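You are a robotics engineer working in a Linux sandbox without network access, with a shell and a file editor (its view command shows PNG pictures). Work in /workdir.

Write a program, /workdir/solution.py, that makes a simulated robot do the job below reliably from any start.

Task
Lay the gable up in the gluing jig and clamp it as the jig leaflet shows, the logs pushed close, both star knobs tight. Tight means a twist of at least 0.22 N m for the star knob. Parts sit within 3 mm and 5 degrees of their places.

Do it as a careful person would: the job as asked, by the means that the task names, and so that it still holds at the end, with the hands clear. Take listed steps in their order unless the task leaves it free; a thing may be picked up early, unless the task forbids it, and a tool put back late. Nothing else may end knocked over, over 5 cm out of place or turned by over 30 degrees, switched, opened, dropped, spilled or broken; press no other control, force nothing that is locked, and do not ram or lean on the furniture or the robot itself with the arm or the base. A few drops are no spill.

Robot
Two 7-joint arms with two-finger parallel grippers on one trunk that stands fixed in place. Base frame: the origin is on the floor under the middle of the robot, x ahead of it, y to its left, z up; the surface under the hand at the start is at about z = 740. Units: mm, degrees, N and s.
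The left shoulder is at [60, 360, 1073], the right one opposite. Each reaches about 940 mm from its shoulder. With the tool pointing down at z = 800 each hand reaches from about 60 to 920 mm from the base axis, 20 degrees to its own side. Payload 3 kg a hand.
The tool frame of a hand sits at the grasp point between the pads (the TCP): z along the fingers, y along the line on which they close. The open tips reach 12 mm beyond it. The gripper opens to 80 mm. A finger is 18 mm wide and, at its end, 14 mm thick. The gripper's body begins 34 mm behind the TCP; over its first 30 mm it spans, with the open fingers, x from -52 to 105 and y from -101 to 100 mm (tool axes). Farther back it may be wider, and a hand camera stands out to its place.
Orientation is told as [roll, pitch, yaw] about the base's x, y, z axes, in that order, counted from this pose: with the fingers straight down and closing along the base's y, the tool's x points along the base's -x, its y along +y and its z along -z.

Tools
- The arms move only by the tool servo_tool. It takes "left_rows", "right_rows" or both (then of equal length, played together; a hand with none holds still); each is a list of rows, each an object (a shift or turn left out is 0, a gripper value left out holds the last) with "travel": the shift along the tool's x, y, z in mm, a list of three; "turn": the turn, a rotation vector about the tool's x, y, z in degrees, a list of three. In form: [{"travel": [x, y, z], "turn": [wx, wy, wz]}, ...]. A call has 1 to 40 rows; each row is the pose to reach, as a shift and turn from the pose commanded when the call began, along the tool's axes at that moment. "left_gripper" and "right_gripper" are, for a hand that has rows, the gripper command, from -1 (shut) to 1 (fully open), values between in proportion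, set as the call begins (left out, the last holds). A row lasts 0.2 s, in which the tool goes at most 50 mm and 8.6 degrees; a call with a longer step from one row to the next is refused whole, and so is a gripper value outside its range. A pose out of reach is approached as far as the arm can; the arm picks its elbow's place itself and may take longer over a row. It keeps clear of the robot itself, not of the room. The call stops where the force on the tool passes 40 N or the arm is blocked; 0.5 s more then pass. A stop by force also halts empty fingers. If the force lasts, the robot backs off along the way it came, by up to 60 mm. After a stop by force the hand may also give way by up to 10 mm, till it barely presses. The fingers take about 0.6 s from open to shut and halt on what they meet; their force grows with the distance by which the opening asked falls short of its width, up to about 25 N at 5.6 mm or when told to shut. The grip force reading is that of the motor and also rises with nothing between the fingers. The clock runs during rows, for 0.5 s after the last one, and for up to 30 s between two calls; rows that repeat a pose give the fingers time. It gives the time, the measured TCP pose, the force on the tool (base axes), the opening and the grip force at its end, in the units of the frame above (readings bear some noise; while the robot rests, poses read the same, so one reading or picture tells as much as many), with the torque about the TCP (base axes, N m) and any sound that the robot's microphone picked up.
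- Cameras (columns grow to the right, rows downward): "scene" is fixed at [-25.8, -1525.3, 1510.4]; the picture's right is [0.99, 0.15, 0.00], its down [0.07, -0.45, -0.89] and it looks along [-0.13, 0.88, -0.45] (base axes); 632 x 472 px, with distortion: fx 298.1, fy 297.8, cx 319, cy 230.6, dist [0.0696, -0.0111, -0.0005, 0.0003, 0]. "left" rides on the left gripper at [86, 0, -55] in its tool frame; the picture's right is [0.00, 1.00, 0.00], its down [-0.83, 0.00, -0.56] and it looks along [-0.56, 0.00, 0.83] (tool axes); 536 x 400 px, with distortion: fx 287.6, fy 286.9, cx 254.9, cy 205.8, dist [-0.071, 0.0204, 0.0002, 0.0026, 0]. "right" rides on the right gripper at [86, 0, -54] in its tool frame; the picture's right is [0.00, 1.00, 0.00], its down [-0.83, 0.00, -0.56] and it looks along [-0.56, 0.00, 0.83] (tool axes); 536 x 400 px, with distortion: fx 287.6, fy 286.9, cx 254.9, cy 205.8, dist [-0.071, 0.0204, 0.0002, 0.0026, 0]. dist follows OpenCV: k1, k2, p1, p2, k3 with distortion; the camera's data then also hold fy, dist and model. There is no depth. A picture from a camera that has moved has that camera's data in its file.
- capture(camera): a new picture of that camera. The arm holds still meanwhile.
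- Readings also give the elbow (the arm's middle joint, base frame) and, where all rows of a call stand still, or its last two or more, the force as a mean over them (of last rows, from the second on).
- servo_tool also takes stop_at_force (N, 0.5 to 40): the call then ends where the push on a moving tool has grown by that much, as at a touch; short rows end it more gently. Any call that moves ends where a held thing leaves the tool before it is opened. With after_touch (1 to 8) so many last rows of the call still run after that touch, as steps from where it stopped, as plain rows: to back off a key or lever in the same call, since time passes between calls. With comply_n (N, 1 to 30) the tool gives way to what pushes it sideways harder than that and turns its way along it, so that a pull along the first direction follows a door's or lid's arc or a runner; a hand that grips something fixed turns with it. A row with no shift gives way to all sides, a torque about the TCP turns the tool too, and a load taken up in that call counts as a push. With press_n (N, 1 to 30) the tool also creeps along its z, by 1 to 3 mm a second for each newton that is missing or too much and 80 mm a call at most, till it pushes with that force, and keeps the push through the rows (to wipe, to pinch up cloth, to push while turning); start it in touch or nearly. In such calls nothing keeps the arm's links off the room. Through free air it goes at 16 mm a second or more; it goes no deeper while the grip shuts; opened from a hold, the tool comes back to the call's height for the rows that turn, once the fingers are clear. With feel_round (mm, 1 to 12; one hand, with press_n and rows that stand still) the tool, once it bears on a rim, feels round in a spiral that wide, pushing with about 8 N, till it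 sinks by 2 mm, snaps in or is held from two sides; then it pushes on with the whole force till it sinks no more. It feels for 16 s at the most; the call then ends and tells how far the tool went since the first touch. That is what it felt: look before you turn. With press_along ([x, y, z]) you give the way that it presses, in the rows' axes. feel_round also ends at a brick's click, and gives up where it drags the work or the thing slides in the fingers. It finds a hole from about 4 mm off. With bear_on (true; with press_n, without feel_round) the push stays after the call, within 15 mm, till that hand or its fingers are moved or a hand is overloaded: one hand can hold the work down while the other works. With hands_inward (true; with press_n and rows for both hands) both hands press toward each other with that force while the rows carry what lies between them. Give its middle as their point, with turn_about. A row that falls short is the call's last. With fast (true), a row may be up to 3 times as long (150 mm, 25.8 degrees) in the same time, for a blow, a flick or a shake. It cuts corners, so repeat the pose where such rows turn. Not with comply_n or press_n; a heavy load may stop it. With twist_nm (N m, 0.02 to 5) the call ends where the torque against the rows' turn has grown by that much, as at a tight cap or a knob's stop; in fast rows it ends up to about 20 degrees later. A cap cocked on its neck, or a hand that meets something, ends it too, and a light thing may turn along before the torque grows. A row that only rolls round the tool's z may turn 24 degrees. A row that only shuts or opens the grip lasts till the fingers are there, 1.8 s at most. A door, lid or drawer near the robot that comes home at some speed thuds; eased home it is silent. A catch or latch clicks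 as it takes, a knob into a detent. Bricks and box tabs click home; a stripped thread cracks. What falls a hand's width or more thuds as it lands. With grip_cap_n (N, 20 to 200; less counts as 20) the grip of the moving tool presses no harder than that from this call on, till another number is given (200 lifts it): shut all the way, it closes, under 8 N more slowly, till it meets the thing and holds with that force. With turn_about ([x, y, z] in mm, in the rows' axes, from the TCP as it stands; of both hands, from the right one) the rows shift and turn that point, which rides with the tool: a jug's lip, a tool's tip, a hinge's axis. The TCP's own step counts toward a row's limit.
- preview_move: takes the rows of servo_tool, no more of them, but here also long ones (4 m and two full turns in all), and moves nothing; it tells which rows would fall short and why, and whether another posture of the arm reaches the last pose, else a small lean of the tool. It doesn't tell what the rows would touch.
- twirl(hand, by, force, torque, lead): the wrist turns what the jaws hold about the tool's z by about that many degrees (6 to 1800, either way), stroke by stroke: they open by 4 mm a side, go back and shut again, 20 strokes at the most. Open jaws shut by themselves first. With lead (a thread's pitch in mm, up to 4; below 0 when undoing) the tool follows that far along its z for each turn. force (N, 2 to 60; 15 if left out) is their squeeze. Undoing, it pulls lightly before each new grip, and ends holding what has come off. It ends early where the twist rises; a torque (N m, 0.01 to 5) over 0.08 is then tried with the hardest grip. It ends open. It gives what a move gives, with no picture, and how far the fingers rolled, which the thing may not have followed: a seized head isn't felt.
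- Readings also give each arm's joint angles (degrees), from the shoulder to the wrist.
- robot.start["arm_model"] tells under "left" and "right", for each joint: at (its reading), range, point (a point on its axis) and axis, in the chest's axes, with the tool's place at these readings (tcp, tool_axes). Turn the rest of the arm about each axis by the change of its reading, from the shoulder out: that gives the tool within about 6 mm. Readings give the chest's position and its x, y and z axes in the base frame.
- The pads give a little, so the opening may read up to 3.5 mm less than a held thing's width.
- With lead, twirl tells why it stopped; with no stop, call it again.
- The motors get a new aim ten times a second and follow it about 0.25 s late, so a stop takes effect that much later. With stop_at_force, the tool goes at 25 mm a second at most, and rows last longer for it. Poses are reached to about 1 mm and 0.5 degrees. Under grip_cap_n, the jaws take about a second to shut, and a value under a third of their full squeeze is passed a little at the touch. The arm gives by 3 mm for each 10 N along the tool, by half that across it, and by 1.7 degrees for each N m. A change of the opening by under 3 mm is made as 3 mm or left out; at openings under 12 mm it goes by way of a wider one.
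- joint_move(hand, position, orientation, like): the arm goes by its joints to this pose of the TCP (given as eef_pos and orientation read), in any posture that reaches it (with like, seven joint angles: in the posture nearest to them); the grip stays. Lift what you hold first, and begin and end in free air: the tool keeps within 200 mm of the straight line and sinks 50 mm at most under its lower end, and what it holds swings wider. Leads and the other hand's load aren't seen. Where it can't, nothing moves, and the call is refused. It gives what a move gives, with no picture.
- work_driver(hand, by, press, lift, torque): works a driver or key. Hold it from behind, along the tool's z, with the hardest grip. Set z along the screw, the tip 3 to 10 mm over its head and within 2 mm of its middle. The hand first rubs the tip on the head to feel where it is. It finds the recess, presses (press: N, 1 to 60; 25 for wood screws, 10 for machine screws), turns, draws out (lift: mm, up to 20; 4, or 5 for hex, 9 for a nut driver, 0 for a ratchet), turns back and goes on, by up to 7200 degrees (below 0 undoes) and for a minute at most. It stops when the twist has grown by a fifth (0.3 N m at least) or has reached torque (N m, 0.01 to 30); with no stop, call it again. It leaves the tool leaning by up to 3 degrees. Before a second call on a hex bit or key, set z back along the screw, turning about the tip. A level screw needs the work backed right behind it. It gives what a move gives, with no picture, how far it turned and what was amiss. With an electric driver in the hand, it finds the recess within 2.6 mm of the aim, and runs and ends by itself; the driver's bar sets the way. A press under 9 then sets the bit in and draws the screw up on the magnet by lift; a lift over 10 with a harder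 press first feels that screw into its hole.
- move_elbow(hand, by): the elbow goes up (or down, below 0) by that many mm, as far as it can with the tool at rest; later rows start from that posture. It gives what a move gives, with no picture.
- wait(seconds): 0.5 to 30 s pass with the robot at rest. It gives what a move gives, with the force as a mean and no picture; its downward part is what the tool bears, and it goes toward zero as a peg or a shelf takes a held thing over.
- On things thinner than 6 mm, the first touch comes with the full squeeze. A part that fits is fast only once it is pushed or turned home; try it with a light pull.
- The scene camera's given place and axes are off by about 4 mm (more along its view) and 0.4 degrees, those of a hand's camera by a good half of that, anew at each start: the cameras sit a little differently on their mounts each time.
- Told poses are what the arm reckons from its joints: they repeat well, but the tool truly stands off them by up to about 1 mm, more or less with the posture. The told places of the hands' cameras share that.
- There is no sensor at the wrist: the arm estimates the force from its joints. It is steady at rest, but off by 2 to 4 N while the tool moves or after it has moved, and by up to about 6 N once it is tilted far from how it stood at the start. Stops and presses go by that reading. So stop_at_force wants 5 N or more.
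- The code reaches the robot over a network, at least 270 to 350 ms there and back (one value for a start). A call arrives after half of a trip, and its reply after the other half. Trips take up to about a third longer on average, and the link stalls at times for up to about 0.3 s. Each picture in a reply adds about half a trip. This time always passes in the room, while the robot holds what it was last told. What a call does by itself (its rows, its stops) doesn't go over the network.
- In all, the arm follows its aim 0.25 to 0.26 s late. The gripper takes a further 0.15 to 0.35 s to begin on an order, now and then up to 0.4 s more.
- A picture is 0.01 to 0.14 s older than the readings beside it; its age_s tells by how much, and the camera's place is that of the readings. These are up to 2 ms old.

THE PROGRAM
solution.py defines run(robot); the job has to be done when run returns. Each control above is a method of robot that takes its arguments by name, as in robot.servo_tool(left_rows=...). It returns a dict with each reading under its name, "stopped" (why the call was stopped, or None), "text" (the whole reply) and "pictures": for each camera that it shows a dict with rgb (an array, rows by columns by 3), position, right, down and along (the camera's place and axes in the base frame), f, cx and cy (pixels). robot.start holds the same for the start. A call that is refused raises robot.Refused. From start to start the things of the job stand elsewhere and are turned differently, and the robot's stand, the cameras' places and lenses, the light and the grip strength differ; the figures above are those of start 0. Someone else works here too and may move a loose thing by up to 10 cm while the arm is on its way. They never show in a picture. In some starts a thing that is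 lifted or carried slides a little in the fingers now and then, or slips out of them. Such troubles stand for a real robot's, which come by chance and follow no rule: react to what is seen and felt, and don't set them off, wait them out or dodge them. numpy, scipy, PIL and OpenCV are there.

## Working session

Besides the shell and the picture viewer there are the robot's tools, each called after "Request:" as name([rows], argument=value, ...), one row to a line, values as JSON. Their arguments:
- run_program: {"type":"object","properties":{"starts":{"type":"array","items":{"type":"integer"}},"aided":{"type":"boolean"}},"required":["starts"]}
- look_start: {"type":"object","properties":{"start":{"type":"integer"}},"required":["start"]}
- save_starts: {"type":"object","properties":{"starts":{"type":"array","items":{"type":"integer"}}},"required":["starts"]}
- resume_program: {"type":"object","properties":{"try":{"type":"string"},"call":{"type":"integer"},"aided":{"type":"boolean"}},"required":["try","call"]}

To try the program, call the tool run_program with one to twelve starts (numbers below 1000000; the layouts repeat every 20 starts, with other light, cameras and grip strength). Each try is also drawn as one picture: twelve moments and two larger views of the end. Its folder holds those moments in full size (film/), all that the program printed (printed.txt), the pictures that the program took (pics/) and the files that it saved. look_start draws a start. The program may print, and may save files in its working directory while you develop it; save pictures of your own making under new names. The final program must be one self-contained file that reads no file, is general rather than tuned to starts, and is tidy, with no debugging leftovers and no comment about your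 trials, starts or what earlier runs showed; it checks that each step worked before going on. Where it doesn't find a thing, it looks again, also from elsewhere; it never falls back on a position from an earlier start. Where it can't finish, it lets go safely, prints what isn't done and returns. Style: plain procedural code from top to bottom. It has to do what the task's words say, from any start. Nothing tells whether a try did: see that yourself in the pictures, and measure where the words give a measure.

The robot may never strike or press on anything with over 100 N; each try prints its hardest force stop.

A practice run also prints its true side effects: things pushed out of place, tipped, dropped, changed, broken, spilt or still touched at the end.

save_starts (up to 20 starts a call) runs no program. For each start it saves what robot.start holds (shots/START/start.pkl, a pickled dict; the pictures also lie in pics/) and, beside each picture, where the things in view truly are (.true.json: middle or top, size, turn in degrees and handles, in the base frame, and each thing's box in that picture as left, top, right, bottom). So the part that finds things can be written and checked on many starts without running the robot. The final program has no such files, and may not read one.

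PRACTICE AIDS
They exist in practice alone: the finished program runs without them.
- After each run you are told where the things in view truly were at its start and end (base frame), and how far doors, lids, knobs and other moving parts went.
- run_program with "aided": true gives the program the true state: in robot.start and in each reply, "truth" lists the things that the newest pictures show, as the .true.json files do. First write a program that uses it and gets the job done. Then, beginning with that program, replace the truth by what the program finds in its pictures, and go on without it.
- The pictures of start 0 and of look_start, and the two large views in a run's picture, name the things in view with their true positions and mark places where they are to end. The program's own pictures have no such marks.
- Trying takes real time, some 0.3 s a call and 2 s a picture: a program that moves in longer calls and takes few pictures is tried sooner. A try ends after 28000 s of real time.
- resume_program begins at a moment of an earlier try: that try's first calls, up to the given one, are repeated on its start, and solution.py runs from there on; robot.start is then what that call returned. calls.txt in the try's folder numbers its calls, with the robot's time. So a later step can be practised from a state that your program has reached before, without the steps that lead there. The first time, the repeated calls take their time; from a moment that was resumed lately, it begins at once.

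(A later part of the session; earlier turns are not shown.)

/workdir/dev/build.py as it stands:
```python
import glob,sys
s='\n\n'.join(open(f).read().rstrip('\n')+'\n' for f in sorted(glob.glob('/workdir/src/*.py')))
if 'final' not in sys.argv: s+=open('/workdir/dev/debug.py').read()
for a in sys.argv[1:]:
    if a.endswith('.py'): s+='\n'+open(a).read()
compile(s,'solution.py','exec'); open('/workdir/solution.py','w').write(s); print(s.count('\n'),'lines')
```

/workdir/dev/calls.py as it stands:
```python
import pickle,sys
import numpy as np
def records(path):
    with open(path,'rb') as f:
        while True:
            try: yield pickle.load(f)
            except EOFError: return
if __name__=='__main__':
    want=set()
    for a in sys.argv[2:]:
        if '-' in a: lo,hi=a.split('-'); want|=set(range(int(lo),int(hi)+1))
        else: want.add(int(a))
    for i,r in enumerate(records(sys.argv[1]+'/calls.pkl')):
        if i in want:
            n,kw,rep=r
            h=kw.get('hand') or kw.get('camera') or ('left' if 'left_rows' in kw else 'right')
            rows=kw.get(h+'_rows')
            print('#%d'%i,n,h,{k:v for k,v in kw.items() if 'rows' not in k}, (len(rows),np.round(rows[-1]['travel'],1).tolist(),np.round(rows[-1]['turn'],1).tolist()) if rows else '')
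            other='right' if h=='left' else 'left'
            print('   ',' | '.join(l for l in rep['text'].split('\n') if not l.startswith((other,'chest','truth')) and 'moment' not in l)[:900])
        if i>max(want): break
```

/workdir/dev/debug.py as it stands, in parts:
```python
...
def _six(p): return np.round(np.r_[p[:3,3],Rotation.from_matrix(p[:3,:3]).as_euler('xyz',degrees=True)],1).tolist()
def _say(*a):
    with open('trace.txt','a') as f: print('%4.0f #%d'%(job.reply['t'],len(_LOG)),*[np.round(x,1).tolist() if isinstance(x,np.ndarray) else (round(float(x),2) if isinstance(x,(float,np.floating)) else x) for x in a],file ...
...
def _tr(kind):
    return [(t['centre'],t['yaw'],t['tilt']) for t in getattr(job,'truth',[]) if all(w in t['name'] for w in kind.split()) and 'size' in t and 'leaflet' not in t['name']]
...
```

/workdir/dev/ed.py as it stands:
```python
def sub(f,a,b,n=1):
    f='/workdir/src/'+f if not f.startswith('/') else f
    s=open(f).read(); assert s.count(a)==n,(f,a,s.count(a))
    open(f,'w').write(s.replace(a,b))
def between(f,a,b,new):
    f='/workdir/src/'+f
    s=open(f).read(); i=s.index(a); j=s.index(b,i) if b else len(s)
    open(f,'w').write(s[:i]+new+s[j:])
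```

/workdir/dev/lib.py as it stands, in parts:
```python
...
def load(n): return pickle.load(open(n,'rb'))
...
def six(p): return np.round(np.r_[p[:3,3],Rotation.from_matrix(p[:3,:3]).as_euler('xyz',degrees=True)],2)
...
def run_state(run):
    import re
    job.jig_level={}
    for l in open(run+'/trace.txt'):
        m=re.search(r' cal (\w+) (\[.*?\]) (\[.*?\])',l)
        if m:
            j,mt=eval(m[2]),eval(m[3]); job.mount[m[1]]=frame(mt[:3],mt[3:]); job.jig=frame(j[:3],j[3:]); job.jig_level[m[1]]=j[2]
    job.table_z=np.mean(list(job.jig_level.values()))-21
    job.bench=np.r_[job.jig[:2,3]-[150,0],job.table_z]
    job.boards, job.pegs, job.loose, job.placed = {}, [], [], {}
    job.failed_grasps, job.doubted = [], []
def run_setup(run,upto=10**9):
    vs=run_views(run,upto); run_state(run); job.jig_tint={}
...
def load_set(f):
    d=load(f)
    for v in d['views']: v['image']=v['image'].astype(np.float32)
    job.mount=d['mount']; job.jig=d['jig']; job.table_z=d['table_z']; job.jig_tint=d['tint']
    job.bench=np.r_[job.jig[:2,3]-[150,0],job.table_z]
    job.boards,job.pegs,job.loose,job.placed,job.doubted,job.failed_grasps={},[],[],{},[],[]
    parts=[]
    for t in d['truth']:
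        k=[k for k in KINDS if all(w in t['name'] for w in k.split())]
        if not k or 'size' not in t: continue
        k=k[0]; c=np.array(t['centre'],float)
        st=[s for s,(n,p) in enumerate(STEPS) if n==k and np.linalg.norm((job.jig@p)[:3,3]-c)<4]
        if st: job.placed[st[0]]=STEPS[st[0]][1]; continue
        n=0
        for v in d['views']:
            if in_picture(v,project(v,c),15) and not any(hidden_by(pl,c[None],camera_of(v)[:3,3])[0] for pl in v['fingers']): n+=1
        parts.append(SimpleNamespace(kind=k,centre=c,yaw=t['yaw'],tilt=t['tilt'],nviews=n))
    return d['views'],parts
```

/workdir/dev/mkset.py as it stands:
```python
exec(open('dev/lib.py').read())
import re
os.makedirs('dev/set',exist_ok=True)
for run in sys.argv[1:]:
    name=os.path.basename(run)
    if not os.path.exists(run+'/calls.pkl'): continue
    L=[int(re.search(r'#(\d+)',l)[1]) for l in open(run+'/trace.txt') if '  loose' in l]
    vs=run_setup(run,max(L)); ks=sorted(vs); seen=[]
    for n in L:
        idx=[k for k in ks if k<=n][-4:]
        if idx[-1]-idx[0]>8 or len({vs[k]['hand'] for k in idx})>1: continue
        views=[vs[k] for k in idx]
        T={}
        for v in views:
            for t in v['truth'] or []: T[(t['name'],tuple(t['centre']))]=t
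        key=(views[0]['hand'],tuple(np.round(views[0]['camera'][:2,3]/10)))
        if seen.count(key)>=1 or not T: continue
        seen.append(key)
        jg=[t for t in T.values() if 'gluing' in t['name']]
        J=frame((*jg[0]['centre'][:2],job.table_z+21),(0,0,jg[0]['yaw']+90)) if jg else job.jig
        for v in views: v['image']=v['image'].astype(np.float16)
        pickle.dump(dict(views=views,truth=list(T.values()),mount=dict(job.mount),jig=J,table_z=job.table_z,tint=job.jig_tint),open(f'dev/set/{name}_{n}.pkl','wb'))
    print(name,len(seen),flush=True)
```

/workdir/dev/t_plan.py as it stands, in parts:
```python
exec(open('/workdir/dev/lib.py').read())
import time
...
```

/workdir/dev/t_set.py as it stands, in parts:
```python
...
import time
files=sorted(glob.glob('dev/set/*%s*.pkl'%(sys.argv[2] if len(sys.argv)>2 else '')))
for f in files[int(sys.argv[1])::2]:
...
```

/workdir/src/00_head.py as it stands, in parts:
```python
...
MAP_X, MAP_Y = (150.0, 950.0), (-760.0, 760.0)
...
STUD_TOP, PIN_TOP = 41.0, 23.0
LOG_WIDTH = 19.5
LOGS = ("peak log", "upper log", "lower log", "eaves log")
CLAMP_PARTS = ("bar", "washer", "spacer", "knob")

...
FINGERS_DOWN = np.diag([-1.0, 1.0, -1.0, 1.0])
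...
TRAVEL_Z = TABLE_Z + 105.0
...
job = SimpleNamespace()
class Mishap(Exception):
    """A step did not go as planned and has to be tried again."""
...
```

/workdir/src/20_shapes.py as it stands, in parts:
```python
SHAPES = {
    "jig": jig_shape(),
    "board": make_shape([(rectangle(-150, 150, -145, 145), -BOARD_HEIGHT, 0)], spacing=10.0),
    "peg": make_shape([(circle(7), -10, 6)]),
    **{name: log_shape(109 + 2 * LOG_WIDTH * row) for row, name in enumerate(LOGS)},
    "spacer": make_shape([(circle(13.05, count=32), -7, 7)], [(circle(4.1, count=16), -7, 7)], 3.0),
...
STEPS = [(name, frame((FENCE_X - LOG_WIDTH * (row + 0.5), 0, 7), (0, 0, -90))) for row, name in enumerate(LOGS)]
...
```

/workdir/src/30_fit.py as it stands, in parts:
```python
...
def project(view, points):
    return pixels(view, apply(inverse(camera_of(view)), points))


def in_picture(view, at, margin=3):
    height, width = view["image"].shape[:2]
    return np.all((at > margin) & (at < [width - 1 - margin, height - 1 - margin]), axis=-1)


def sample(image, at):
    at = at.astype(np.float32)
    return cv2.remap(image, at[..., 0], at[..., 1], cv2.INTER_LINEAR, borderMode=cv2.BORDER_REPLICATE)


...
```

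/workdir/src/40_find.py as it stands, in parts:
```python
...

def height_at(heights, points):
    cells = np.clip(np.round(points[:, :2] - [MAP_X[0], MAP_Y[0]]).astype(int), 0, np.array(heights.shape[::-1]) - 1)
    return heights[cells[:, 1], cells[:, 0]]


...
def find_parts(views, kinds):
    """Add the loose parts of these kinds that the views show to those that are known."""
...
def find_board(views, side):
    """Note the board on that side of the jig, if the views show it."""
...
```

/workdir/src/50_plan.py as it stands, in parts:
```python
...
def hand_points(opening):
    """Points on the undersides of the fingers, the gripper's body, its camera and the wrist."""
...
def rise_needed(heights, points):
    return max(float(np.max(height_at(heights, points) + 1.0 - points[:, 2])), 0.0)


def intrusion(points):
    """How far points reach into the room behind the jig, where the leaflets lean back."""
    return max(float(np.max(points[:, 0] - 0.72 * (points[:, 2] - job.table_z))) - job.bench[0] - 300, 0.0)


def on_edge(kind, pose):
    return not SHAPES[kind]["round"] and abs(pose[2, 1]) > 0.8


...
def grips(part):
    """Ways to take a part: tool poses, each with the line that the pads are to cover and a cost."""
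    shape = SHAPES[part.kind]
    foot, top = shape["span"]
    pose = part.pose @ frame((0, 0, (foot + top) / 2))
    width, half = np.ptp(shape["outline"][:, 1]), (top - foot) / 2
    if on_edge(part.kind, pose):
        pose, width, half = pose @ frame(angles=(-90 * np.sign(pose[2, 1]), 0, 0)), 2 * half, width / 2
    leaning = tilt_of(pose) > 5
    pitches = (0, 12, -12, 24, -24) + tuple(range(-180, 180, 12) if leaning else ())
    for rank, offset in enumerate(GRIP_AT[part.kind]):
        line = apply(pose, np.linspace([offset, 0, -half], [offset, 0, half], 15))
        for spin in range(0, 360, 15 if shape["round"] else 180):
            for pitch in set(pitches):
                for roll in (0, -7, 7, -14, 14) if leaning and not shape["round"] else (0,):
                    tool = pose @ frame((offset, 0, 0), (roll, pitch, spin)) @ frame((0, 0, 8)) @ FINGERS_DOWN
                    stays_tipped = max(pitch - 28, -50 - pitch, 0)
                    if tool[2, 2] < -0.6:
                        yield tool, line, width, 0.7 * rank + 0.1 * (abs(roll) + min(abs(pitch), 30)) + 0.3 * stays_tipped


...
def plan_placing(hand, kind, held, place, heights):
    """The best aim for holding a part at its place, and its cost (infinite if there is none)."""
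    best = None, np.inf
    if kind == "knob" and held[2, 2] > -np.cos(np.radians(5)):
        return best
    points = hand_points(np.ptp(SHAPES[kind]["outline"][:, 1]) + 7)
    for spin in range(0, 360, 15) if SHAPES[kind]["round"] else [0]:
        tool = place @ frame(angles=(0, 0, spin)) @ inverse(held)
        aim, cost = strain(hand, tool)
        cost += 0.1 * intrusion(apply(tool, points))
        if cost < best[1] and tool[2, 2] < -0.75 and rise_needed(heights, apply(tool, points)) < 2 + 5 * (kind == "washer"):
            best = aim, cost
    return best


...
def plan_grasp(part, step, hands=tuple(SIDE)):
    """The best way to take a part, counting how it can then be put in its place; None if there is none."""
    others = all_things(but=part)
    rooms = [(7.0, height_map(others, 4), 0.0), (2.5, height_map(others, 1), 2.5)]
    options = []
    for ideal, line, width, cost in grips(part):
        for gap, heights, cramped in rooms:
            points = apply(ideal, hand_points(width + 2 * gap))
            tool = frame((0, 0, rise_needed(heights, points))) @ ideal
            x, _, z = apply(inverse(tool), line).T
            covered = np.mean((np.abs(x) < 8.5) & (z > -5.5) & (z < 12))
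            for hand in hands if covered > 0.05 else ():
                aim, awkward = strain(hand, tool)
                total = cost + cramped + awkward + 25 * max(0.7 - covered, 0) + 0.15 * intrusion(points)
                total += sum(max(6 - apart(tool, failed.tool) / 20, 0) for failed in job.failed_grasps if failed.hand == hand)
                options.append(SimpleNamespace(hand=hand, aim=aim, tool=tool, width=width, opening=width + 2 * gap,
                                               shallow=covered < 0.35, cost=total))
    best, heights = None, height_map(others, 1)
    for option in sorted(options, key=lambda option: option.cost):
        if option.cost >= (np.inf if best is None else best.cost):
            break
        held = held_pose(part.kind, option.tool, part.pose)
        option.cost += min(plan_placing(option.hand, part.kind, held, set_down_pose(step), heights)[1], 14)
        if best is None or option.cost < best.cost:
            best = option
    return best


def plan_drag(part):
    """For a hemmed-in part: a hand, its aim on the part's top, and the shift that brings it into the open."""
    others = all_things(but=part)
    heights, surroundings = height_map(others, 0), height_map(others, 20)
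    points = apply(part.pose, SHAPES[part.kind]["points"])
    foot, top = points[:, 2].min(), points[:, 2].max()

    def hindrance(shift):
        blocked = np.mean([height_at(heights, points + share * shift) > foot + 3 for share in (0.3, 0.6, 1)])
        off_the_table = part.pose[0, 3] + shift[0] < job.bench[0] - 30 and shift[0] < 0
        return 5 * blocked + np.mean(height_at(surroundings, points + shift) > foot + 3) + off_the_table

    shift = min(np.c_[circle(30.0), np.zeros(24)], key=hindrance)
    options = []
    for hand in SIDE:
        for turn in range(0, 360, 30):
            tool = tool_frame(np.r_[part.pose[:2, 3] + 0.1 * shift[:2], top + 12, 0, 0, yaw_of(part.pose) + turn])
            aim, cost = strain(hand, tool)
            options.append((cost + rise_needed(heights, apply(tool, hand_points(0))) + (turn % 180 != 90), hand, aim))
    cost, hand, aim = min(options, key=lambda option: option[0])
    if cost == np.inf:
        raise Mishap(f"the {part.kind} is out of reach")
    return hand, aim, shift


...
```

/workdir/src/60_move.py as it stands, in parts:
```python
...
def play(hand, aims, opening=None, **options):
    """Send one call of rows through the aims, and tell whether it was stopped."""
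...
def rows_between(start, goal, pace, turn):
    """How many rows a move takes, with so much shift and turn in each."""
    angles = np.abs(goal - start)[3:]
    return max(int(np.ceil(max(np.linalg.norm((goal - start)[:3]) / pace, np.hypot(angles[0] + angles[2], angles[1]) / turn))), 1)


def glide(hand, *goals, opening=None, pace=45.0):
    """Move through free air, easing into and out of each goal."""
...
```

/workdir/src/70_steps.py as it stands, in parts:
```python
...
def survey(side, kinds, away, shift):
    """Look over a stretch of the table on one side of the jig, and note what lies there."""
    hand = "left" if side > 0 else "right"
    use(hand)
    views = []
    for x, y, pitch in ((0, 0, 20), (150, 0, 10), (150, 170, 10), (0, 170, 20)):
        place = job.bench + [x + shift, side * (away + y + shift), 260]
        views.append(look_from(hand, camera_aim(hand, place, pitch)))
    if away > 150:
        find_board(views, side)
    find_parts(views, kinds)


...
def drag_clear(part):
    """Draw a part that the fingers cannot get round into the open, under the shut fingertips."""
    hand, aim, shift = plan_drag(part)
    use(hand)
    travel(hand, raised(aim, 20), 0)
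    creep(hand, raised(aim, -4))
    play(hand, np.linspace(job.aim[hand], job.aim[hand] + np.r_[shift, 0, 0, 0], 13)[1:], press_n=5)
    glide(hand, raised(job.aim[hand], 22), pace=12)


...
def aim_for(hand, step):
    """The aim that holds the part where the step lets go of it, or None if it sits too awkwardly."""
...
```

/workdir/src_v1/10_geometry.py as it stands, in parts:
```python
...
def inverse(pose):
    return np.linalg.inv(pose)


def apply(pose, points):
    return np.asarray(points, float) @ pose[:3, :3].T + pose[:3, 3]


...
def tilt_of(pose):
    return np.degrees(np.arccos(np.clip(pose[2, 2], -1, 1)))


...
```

View /workdir/dev/o.png

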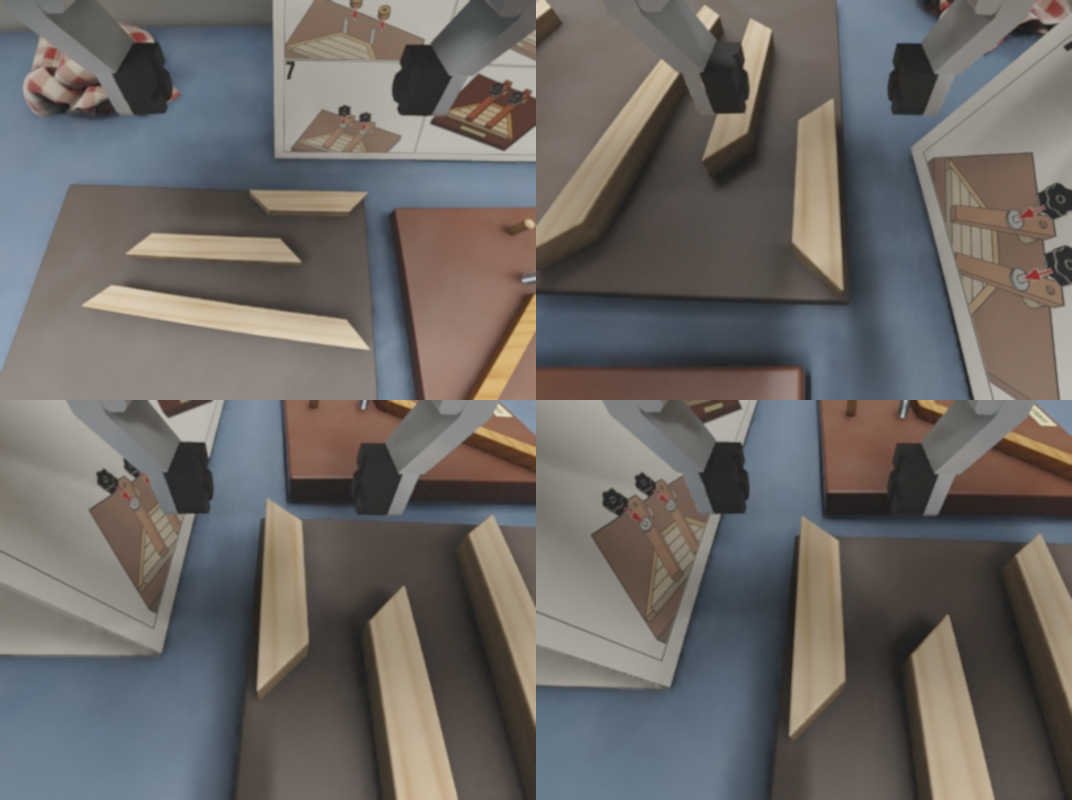

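```bash
cd /workdir && export OMP_NUM_THREADS=1 OPENBLAS_NUM_THREADS=1 && python - <<'E'
import sys; sys.path.insert(0,'dev')
from ed import *
sub('50_plan.py','for roll in (0, -7, 7, -14, 14) if leaning and not shape["round"] else (0,):','for roll in (0,) if shape["round"] else (0, -5, 5, -10, 10, -15, 15):')
sub('50_plan.py','+ 0.15 * intrusion(points)','+ 0.6 * intrusion(points)')
sub('50_plan.py','cost += 0.1 * intrusion(apply(tool, points))','cost += 0.6 * intrusion(apply(tool, points))')
E
cat > dev/t_plan2.py <<'E'
exec(open('dev/lib.py').read())
import time
files=sorted(glob.glob('dev/set/*%s*.pkl'%(sys.argv[2] if len(sys.argv)>2 else '')))
cache=load('dev/set_found%s.pkl'%sys.argv[1]) if os.path.exists('dev/set_found%s.pkl'%sys.argv[1]) else {}
for f in files[int(sys.argv[1])::2]:
    views,parts=load_set(f)
    side=1 if views[0]['hand']=='left' else -1
    away=abs(np.mean([v['camera'][1,3] for v in views])-job.jig[1,3])
    if not 300<away<350: continue
    if f not in cache:
        find_board(views,side); find_parts(views,(LOGS[::-1] if side>0 else CLAMP_PARTS))
        for p in job.loose+list(job.boards.values()): p.views=None
        cache[f]=(job.loose,job.boards)
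    job.loose,job.boards=cache[f]; job.loose=list(job.loose); line=[]; t0=time.time()
    for step in range(4) if side>0 else range(4,12):
        job.placed={s:STEPS[s][1] for s in range(step)}
        plans=[(g,p) for p in job.loose if p.kind==STEPS[step][0] and (g:=plan_grasp(p,step))]
        if not plans:
            if any(p.kind==STEPS[step][0] for p in job.loose): line.append('NONE '+STEPS[step][0])
            continue
        g,p=min(plans,key=lambda q:q[0].cost-5*q[1].score); job.loose=[q for q in job.loose if q is not p]
        intr=intrusion(apply(g.tool,hand_points(g.opening)))
        rel=six(inverse(p.pose)@g.tool@FINGERS_DOWN)
        if g.cost>4 or intr>0 or (abs(rel[3])>2 and not SHAPES[p.kind]['round']): line.append('%s %s T%d %s c%.1f in%d z%.0f%s'%(p.kind.split()[0],g.hand[0],tilt_of(p.pose),np.round(g.aim-np.r_[job.jig[:2,3],0,0,0,0]).astype(int).tolist(),g.cost,intr,rel[2],' SHALLOW'*bool(g.shallow)))
    print(os.path.basename(f)[:-4],'%ds'%(time.time()-t0),' | '.join(line).replace(', ',','),flush=True)
pickle.dump(cache,open('dev/set_found%s.pkl'%sys.argv[1],'wb'))
E
(python dev/mkset.py runs/015_start14* & python dev/mkset.py runs/015_start15*; wait) >/dev/null; (python dev/t_plan2.py 0 > dev/a0.txt & python dev/t_plan2.py 1 > dev/a1.txt; wait); sort dev/a0.txt dev/a1.txt | awk 'NF>2'; sort dev/a0.txt dev/a1.txt | awk 'NF<=2{printf "%s ",$2}'
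```

```text
008_start0_right 3s spacer r T34 [-186,-284,763,-21,-4,38] c8.3 in0 z9 | bar r T28 [-185,-351,760,-13,0,92] c3.9 in0 z10 | knob r T39 [140,-286,764,-5,-8,9] c17.4 in0 z10
008_start23_left 1s lower l T0 [-157,248,766,0,0,106] c4.5 in0 z8
008_start23_right 2s knob r T39 [147,-397,765,-4,-9,2] c17.4 in0 z10
008_start32_left 1s peak l T0 [105,215,768,-10,0,89] c6.8 in0 z11
008_start32_right 3s bar r T0 [-185,-411,759,10,0,-88] c10.0 in0 z13
008_start34_left 1s peak l T26 [148,313,762,12,-11,65] c53.6 in79 z8
008_start36_left 1s peak l T91 [-202,306,763,1,0,72] c15.5 in0 z-0
009_start100_113 2s spacer r T34 [-185,-284,766,-20,-5,36] c9.1 in0 z10 | bar r T28 [-185,-350,761,-14,0,92] c5.6 in0 z10 | knob r T38 [139,-287,766,-4,-9,10] c17.5 in0 z10
009_start111_113 2s bar r T0 [-189,-251,759,-10,0,93] c10.2 in0 z13
009_start116_28 1s peak l T90 [-207,293,758,1,0,72] c16.2 in0 z-0
010_start123_128 2s knob r T35 [147,-396,764,-3,-12,2] c17.5 in0 z10
010_start123_28 0s lower l T0 [-156,248,763,0,0,106] c4.6 in0 z8
010_start125_115 3s spacer l T25 [-180,-357,761,-10,0,22] c5.9 in0 z7
010_start125_28 1s peak l T0 [-147,386,765,0,-12,-178] c5.1 in0 z8 | lower r T0 [-150,249,765,0,0,-49] c5.2 in0 z8
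010_start126_28 0s peak l T0 [-34,421,764,0,0,-84] c5.0 in0 z8 | lower l T0 [-124,327,765,-5,0,-90] c2.3 in0 z9
010_start128_115 2s bar r T0 [-164,-424,765,0,24,-87] c6.3 in0 z9
010_start134_28 1s peak l T27 [146,311,763,15,-21,59] c51.5 in73 z8
010_start136_28 1s peak l T91 [-203,307,761,-3,-1,72] c16.0 in0 z-1
010_start139_116 3s spacer r T33 [136,-305,763,0,-2,0] c7.7 in0 z7
010_start139_28 0s peak l T0 [115,372,768,-10,0,123] c12.1 in2 z11 | upper l T0 [45,283,766,5,0,85] c4.6 in0 z8 | lower l T0 [-166,278,766,-5,0,-90] c2.2 in0 z9
015_start141_125 2s spacer r T0 [104,-442,765,0,0,43] c1.3 in0 z8 | knob r T0 [142,-344,764,0,0,7] c2.7 in3 z12
015_start145_127 3s spacer l T25 [-181,-357,761,-7,-1,16] c5.8 in0 z7
015_start145_28 1s peak l T0 [-147,386,764,0,-12,-178] c5.1 in0 z8 | lower r T0 [-150,249,764,0,0,-49] c5.2 in0 z8
015_start152_163 3s bar r T0 [-185,-411,759,10,0,-88] c10.0 in0 z13
015_start152_28 1s peak l T0 [105,216,768,-10,0,89] c5.1 in0 z10
015_start152_42 1s peak l T0 [105,216,768,-10,0,89] c5.1 in0 z11
015_start155_120 2s bar r T0 [-120,-261,764,5,0,91] c2.1 in0 z9
015_start155_28 1s lower r T7 [-162,265,764,8,1,264] c4.4 in0 z8
015_start156_28 1s peak l T91 [-207,293,759,1,-1,72] c16.2 in0 z0
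1s 1s 3s 1s 3s 1s 3s 3s 2s 1s 3s 1s 3s 1s 1s 2s 3s 1s 3s 1s 3s 0s 1s 3s 1s 3s 1s 3s 1s 3s 3s 1s 3s 1s 
```

```bash
cd /workdir && grep -A6 "grasp bar" runs/015_start152/trace.txt | grep -v "  jig \|CHECK" | cut -c1-200; grep -A4 "grasp bar" runs/009_start111/trace.txt | grep -v "  jig \|CHECK" | cut -c1-200;  grep -A4 "grasp peak" runs/010_start134/trace.txt runs/010_start139/trace.txt -h | grep -v "  jig \|CHECK" | cut -c1-200; export OMP_NUM_THREADS=1; cat > dev/t_bare.py <<'E'
exec(open('dev/lib.py').read())
for f in sorted(glob.glob('dev/set/*.pkl')):
    views,parts=load_set(f)
    away=abs(np.mean([v['camera'][1,3] for v in views])-job.jig[1,3])
    if not 300<away<350 or views[0]['hand']!='left' or not f.endswith(('_28.pkl','left.pkl')): continue
    ys=job.jig[1,3]+np.arange(100,520,20.); P=np.c_[np.full(len(ys),job.jig[0,3]+190),ys,np.full(len(ys),job.table_z)]
    T=[]
    for v in views:
        at=project(v,P); c=np.log(sample(v['image'],at[None])[0]+4)
        T.append(np.where(in_picture(v,at),c[:,0]-c[:,2]-job.jig_tint[v['hand']],9))
    print(os.path.basename(f)[4:12],' '.join('%3d'%(-10*t) for t in np.min(T,0)),round(float(job.jig_tint['left']),2))
E
python dev/t_bare.py
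```

```text
 454 #196 grasp bar left [496.1, -218.7, 763.3, -0.1, -0.2, -85.5] open 35.5 cost 1.74 
 462 #200 TOOK bar [46.9, 0.0, 8.8, 180.0, 0.0, 180.0] w 21.0
 466 #202      fit bar 1 0.82 moved [-1.2, 0.1, 1.7]
 466 #202 held [47.0, 0.2, 7.8, 180.0, -0.2, -179.7] world [627.6, 105.5, 836.6, 0.3, 0.4, -0.3] [([626.0, 105.0, 835.0], 0.0, 1), ([435.0, -294.0, 746.0], -88.0, 0)]
 466 #202      fit jig 1 0.59 moved [1.2, 0.5, -0.0]
 474 #205      fit bar 1 0.46 moved [-0.8, 0.2, 0.6]
--
 489 #212 grasp bar right [436.8, -340.9, 762.2, 0.0, 0.0, -88.4] open 35.5 cost 13.71 shallow
 491 #214    stop servo_tool [437.1, -340.8, 761.1] F [0.5, -1.0, -0.7] w 36.0 stopped in row 12 (right hand): the force on the tool changed by as much as was asked; the commanded pose now  []
 499 #217 TOOK bar [46.9, 0.0, 15.1, 180.0, 0.2, 180.0] w 20.7
 503 #219      fit bar 1 0.81 moved [-0.9, -0.1, 1.0]
 503 #219 held [47.0, -0.1, 14.7, -180.0, 0.2, 179.8] world [629.2, 36.9, 829.5, -0.1, -0.4, 0.3] [([628.0, 106.0, 781.0], 0.0, 0), ([629.0, 37.0, 829.0], 0.0, 0)]
 503 #219      fit jig 1 0.67 moved [-0.9, -0.9, -0.0]
 341 #150 grasp bar right [501.0, -361.1, 765.1, 0.0, 0.1, -90.0] open 35.5 cost 2.0 
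 349 #154 TOOK bar [46.7, 0.0, 9.6, -180.0, -0.1, -180.0] w 21.4
 354 #156      fit bar 1 0.78 moved [-0.2, 0.1, 0.4]
 354 #156 held [46.9, 0.1, 9.2, -180.0, -0.1, -180.0] world [579.0, 7.2, 836.2, 0.3, -0.3, -0.0] [([383.0, -329.0, 746.0], 93.0, 0), ([579.0, 6.0, 835.0], 0.0, 0)]
 354 #156      fit jig 1 0.61 moved [0.3, -0.0, 0.1]
--
 400 #176 grasp bar right [381.8, -280.3, 761.9, -0.2, -0.2, 92.9] open 35.5 cost 15.44 shallow
 402 #178    stop servo_tool [382.0, -280.1, 761.7] F [-2.3, -1.3, 1.6] w 35.7 stopped in row 12 (right hand): the force on the tool changed by as much as was asked; the commanded pose now  []
 410 #181 TOOK bar [47.2, 0.0, 16.5, 180.0, -0.1, 180.0] w 21.1
 415 #183      fit bar 1 0.89 moved [-0.9, 0.4, 1.8]
 415 #183 held [48.1, 0.5, 14.7, 180.0, -0.4, -179.6] world [576.7, -64.2, 829.0, 0.1, 0.1, -0.3] [([577.0, -65.0, 828.0], 0.0, 0), ([577.0, 5.0, 781.0], 0.0, 0)]
  77 #32 grasp peak log left [669.2, 433.9, 760.2, 13.2, -0.2, 70.9] open 33.5 cost 17.44 
  84 #34      fit peak log 1 0.74 moved [-0.2, 1.6, -1.9]
  84 #34 grasp peak log left [668.7, 434.0, 760.2, 11.6, 0.2, 70.7] open 33.5 cost 16.95 
  92 #38 TOOK peak log [-15.8, 0.0, 7.9, -180.0, 0.2, -180.0] w 18.8
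  99 #40      fit peak log 1 0.67 moved [0.1, -0.6, 1.2]
  99 #40 held [-16.5, 0.1, 6.7, 180.0, -1.1, 179.8] world [495.3, 119.6, 838.1, -0.1, 1.2, -89.3] [([495.0, 121.0, 838.0], -90.0, 2)]
  99 #40      fit jig 1 0.67 moved [0.1, 0.3, -0.0]
--
  75 #30 grasp peak log left [644.7, 380.4, 765.4, 0.0, -0.0, 123.3] open 33.5 cost 8.84 
  83 #34 TOOK peak log [-0.1, 0.0, 7.8, -180.0, 0.0, -180.0] w 18.5
  91 #36      fit peak log 1 0.63 moved [0.4, -1.0, -0.8]
  91 #36 held [-0.0, 0.4, 7.9, 180.0, 0.2, 179.9] world [497.3, 20.0, 837.4, -0.2, -0.1, -89.6] [([497.0, 20.0, 836.0], -90.0, 0)]
  91 #36      fit jig 1 0.64 moved [0.2, -0.1, -0.1]
start0_l   5   3   2   2   2   5   5   5  11  11  11  11  11  11  11  11  11  12  12  11  11 0.66
start18_   1   5   5   5   5   5   3   2   4   5   5   7  11  11  10  10  11  12  11  11  11 0.57
start23_   5   3   2   2   2   2   5   5  11  11  11  11  11  11  10  10  11  11  11  11  11 0.46
start24_   5   5   2   2   3   3   3   5   8  11  10  10  11  11  10  10  11  11  11  11  11 0.62
start32_   5   2   2   2   3   3   5   5  10  11  11  11  11  11  10  10  11  11  11  11  11 0.69
start33_   5   5   2   2   3   3   3   5   8  11  11  11  11  11  10  10  11  11  11  11  11 0.67
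start34_   5   5   1   2   3   3   3   5   8  11  11  11  11  11  11  10  11  11  11  11  11 0.58
start36_   5   5   2   3   4   3   3   5   9  11  11  10  11  11  10  10  11  11  11  11  11 0.63
start100   5   3   3   2   2   5   5   6  10  10  10  10  10  10  10  10  10  10  10  10  10 0.49
start104   6   6   2   2   4   4   4   5  10  11  11  11  11  11  10  10  11  11  11  11  11 0.71
start109   5   2   2   1   2   5   5   5  11  10  10  10  10  10  10  10  11  11  11  11  11 0.7
start111   5   5   2   2   3   5   5   5  11  11  10  10  10  10  10  10  10  11  11  11  11 0.57
start116   5   5   2   2   4   4   3   5  10  11  10  10  11  10  10  10  11  11  11  11  11 0.69
start123   6   3   3   4   4   3   6   6  11  11  10  10  11  11  11  10  11  11  11  11  11 0.8
start125   5   5   2   1   3   3   3   5   5  10  10  10  10  11  10  10  11  11  10  10  10 0.6
start126   5   5   2   3   4   4   3   5   9  11  10  10  10  10  10  10  11  11  11  11  11 0.63
start128   5   5   5   5   5   2   3   3   2   5   5  10  10  11  10  10  11  11  11  11  11 0.71
start133   5   5   2   1   3   3   3   5   9  11  11  10  11  11  11  10  11  11  11  11  11 0.69
start134   5   5   2   3   3   3   3   5   8  11  11  11  11  11  11  10  11  11  11  11  11 0.66
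start136   5   5   2   3   3   3   3   5   9  11  10  10  11  11  10  10  11  11  11  11  10 0.68
start139   5   5   2   2   3   3   2   5   4  10   9   9   9   9   9   9  10  10  10  10  10 0.63
start141   5   2   2   3   3   3   5  10  10  10  10  10  10  10  10  10  10  10  10  10  10 0.65
start142   0   5   5   5   5   5   2   1   3   3   3   5   5  10  10   9  10  10  10  10  10 0.56
start145   5   5   2   2   4   3   3   5   5  11  10  10  10  10  10  10  11  11  11  11  11 0.71
start147   5   5   1   2   3   3   3   5   9  10  10  10  10  10  10  10  11  11  11  11  11 0.7
start150   4   3   2   2   2   5   5   9  10  10  10  10  10  10  10  10  11  11  11  10  10 0.65
start152   5   1   1   3   3   3   5   5  11  11  11  11  11  11  10  10  11  11  11  11  11 0.65
start155   5   2   2   3   3   3   5   5  11  11  11  11  11  11  11  11  11  12  12  12  12 0.49
start156   6   6   2   3   4   4   3   5   8  10  10  10  10  10  10  10  10  11  11  11  11 0.82
start157   6   6   2   3   4   4   4   5  10  11  11  11  11  11  11  10  11  12  11  12  11 0.7
start158   1   5   5   5   5   5   3   2   4   5   5   5  11  10  10  10  10  11  10  11  10 0.77
```

```bash
cd /workdir && export OMP_NUM_THREADS=1 OPENBLAS_NUM_THREADS=1 && python - <<'E'
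import sys; sys.path.insert(0,'dev')
from ed import *
between('50_plan.py','def intrusion','def on_edge','''def intrusion(points):
    """How far points reach into the room behind the jig where the leaflets lean back."""
    beyond = points[:, 0] - 0.72 * (points[:, 2] - job.table_z) - job.bench[0] - LEAFLET_X
    return float(np.max(beyond * ~job.no_leaflet[map_cells(points)[0]], initial=0))


''')
sub('40_find.py','''def height_at(heights, points):
    cells = np.clip(np.round(points[:, :2] - [MAP_X[0], MAP_Y[0]]).astype(int), 0, np.array(heights.shape[::-1]) - 1)
    return heights[cells[:, 1], cells[:, 0]]
''','''def map_cells(points):
    """The rows and the columns of points in a height map."""
    return tuple(np.round(np.clip(points[:, axis], low, high - 1) - low).astype(int)
                 for axis, (low, high) in ((1, MAP_Y), (0, MAP_X)))


def height_at(heights, points):
    return heights[map_cells(points)]
''')
s=open('src/40_find.py').read()
s+='''

def find_open_table(views):
    """Note where along the row of leaflets the views show only the bare, blue table."""
    ys = np.arange(*MAP_Y)
    points = np.c_[np.full_like(ys, job.bench[0] + LEAFLET_X + 40), ys, np.full_like(ys, job.table_z)]
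    for view in views:
        at = project(view, points)
        red, _, blue = np.log(sample(view["image"], at[None])[0] + 4).T
        bare = in_picture(view, at) & (red - blue < job.jig_tint[view["hand"]] - 0.8)
        job.no_leaflet |= np.convolve(bare, np.ones(41), "same") > 40
'''
open('src/40_find.py','w').write(s)
sub('00_head.py','LOG_WIDTH = 19.5\n','LOG_WIDTH = 19.5\nLEAFLET_X = 298.0  # from the bench to the leaflets\' feet\n')
sub('70_steps.py','''        find_board(views, side)
''','''        find_board(views, side)
        find_open_table(views)
''')
sub('80_run.py','''    job.failed_grasps, job.doubted = [], []
''','''    job.no_leaflet = np.zeros(len(np.arange(*MAP_Y)), bool)
    job.failed_grasps, job.doubted, job.drags = [], [], 0
''')
sub('50_plan.py','''            for hand in hands if covered > 0.05 else ():
''','''            for hand in hands if covered > 0.05 and intrusion(points) < 6 + 8 * job.drags else ():
''')
sub('50_plan.py','''        return 5 * blocked + np.mean(height_at(surroundings, points + shift) > foot + 3) + off_the_table
''','''        crowded = np.mean(height_at(surroundings, points + shift) > foot + 3)
        return 5 * blocked + crowded + off_the_table + intrusion(points + shift + [70, 0, 0]) / 15
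''')
sub('50_plan.py','''            options.append((cost + rise_needed(heights, apply(tool, hand_points(0))) + (turn % 180 != 90), hand, aim))
''','''            room = apply(tool, hand_points(0))
            options.append((cost + rise_needed(heights, room) + intrusion(room) + (turn % 180 != 90), hand, aim))
''')
sub('70_steps.py','''    hand, aim, shift = plan_drag(part)
''','''    hand, aim, shift = plan_drag(part)
    job.drags += 1
''')
sub('/workdir/dev/lib.py',"    job.failed_grasps, job.doubted = [], []\n","    job.failed_grasps, job.doubted, job.drags, job.no_leaflet = [], [], 0, np.zeros(1520,bool)\n")
sub('/workdir/dev/lib.py',"    parts=[]\n","    parts=[]; job.drags, job.no_leaflet = 0, np.zeros(1520,bool)\n")
sub('/workdir/dev/t_plan2.py',"    if f not in cache:","    find_open_table(views)\n    if side<0 and job.no_leaflet.any(): print(f,'open',np.flatnonzero(job.no_leaflet)[[0,-1]]-760-job.jig[1,3])\n    if f not in cache:")
E
(python dev/t_plan2.py 0 > dev/a0.txt & python dev/t_plan2.py 1 > dev/a1.txt; wait); sort dev/a0.txt dev/a1.txt | grep "NONE\|open\|in[1-9]\|start34_l\|134_28\|139_28\|152_28" | cut -c1-200 | tail -22
```

```text
015_start141_125 2s spacer r T0 [104,-442,765,0,0,43] c2.5 in2 z8 | knob r T0 [142,-344,764,0,0,7] c3.9 in5 z12
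015_start152_28 1s peak l T0 [105,216,768,-10,0,89] c5.5 in0 z10
dev/set/008_start18_right.pkl open [-187.07517176 -118.07517176]
dev/set/008_start24_right.pkl open [-187.94544519 -178.94544519]
dev/set/008_start33_right.pkl open [-186.12594254 -179.12594254]
dev/set/008_start34_right.pkl open [-186.71714232 -180.71714232]
dev/set/008_start36_right.pkl open [-187.31809662 -180.31809662]
dev/set/009_start104_117.pkl open [-189. -181.]
dev/set/009_start111_113.pkl open [-186. -186.]
dev/set/009_start116_74.pkl open [-187. -181.]
dev/set/010_start125_115.pkl open [-187. -169.]
dev/set/010_start126_125.pkl open [-187. -180.]
dev/set/010_start128_115.pkl open [-187. -128.]
dev/set/010_start133_119.pkl open [-187. -181.]
dev/set/010_start134_117.pkl open [-187. -182.]
dev/set/010_start139_116.pkl open [-186. -169.]
dev/set/015_start142_113.pkl open [-187.  -98.]
dev/set/015_start145_127.pkl open [-187. -170.]
dev/set/015_start147_143.pkl open [-186. -179.]
dev/set/015_start156_145.pkl open [-188. -181.]
dev/set/015_start157_113.pkl open [-187. -180.]
dev/set/015_start158_177.pkl open [-188. -118.]
```

```bash
cd /workdir && cat > dev/x_drop.py <<'E'
_bring=bring_over
_dropped=set()
def bring_over(hand,step):
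    rng=np.random.default_rng(int(abs(job.robot.start['left_eef_pos'][0]*10+job.jig_tint['left']*1e5))+step)
    aim=aim_for(hand,step)
    if aim is not None and step not in _dropped and rng.random()<(0.5 if step<4 else 0.75):
        _dropped.add(step)
        a,b=(np.r_[p[:2],TRAVEL_Z,p[3:]] for p in (job.aim[hand],aim))
        n=rows_between(a,b,40,7); f=rng.uniform(0,0.9)
        glide(hand,a,a+f*(b-a))
        kind,job.held=job.held.kind,None
        play(hand,[a+min(f+k/n,1)*(b-a) for k in (1,2,3,3)],80)
        _say('TESTDROP',kind,job.aim[hand])
        raise Mishap('test drop of the '+kind)
    return _bring(hand,step)
_srch=search
def search(kind):
    r=_srch(kind); _say('SEARCHED',kind,[(_six(p.pose),round(float(p.score),2)) for p in r],_tr(kind)); return r
E
python dev/build.py dev/x_drop.py; rm -f runs/009_*/calls.pkl; df -h /workdir | tail -1
```

```text
1504 lines
/dev/vda        252G  4.1G   78G   5% /
```

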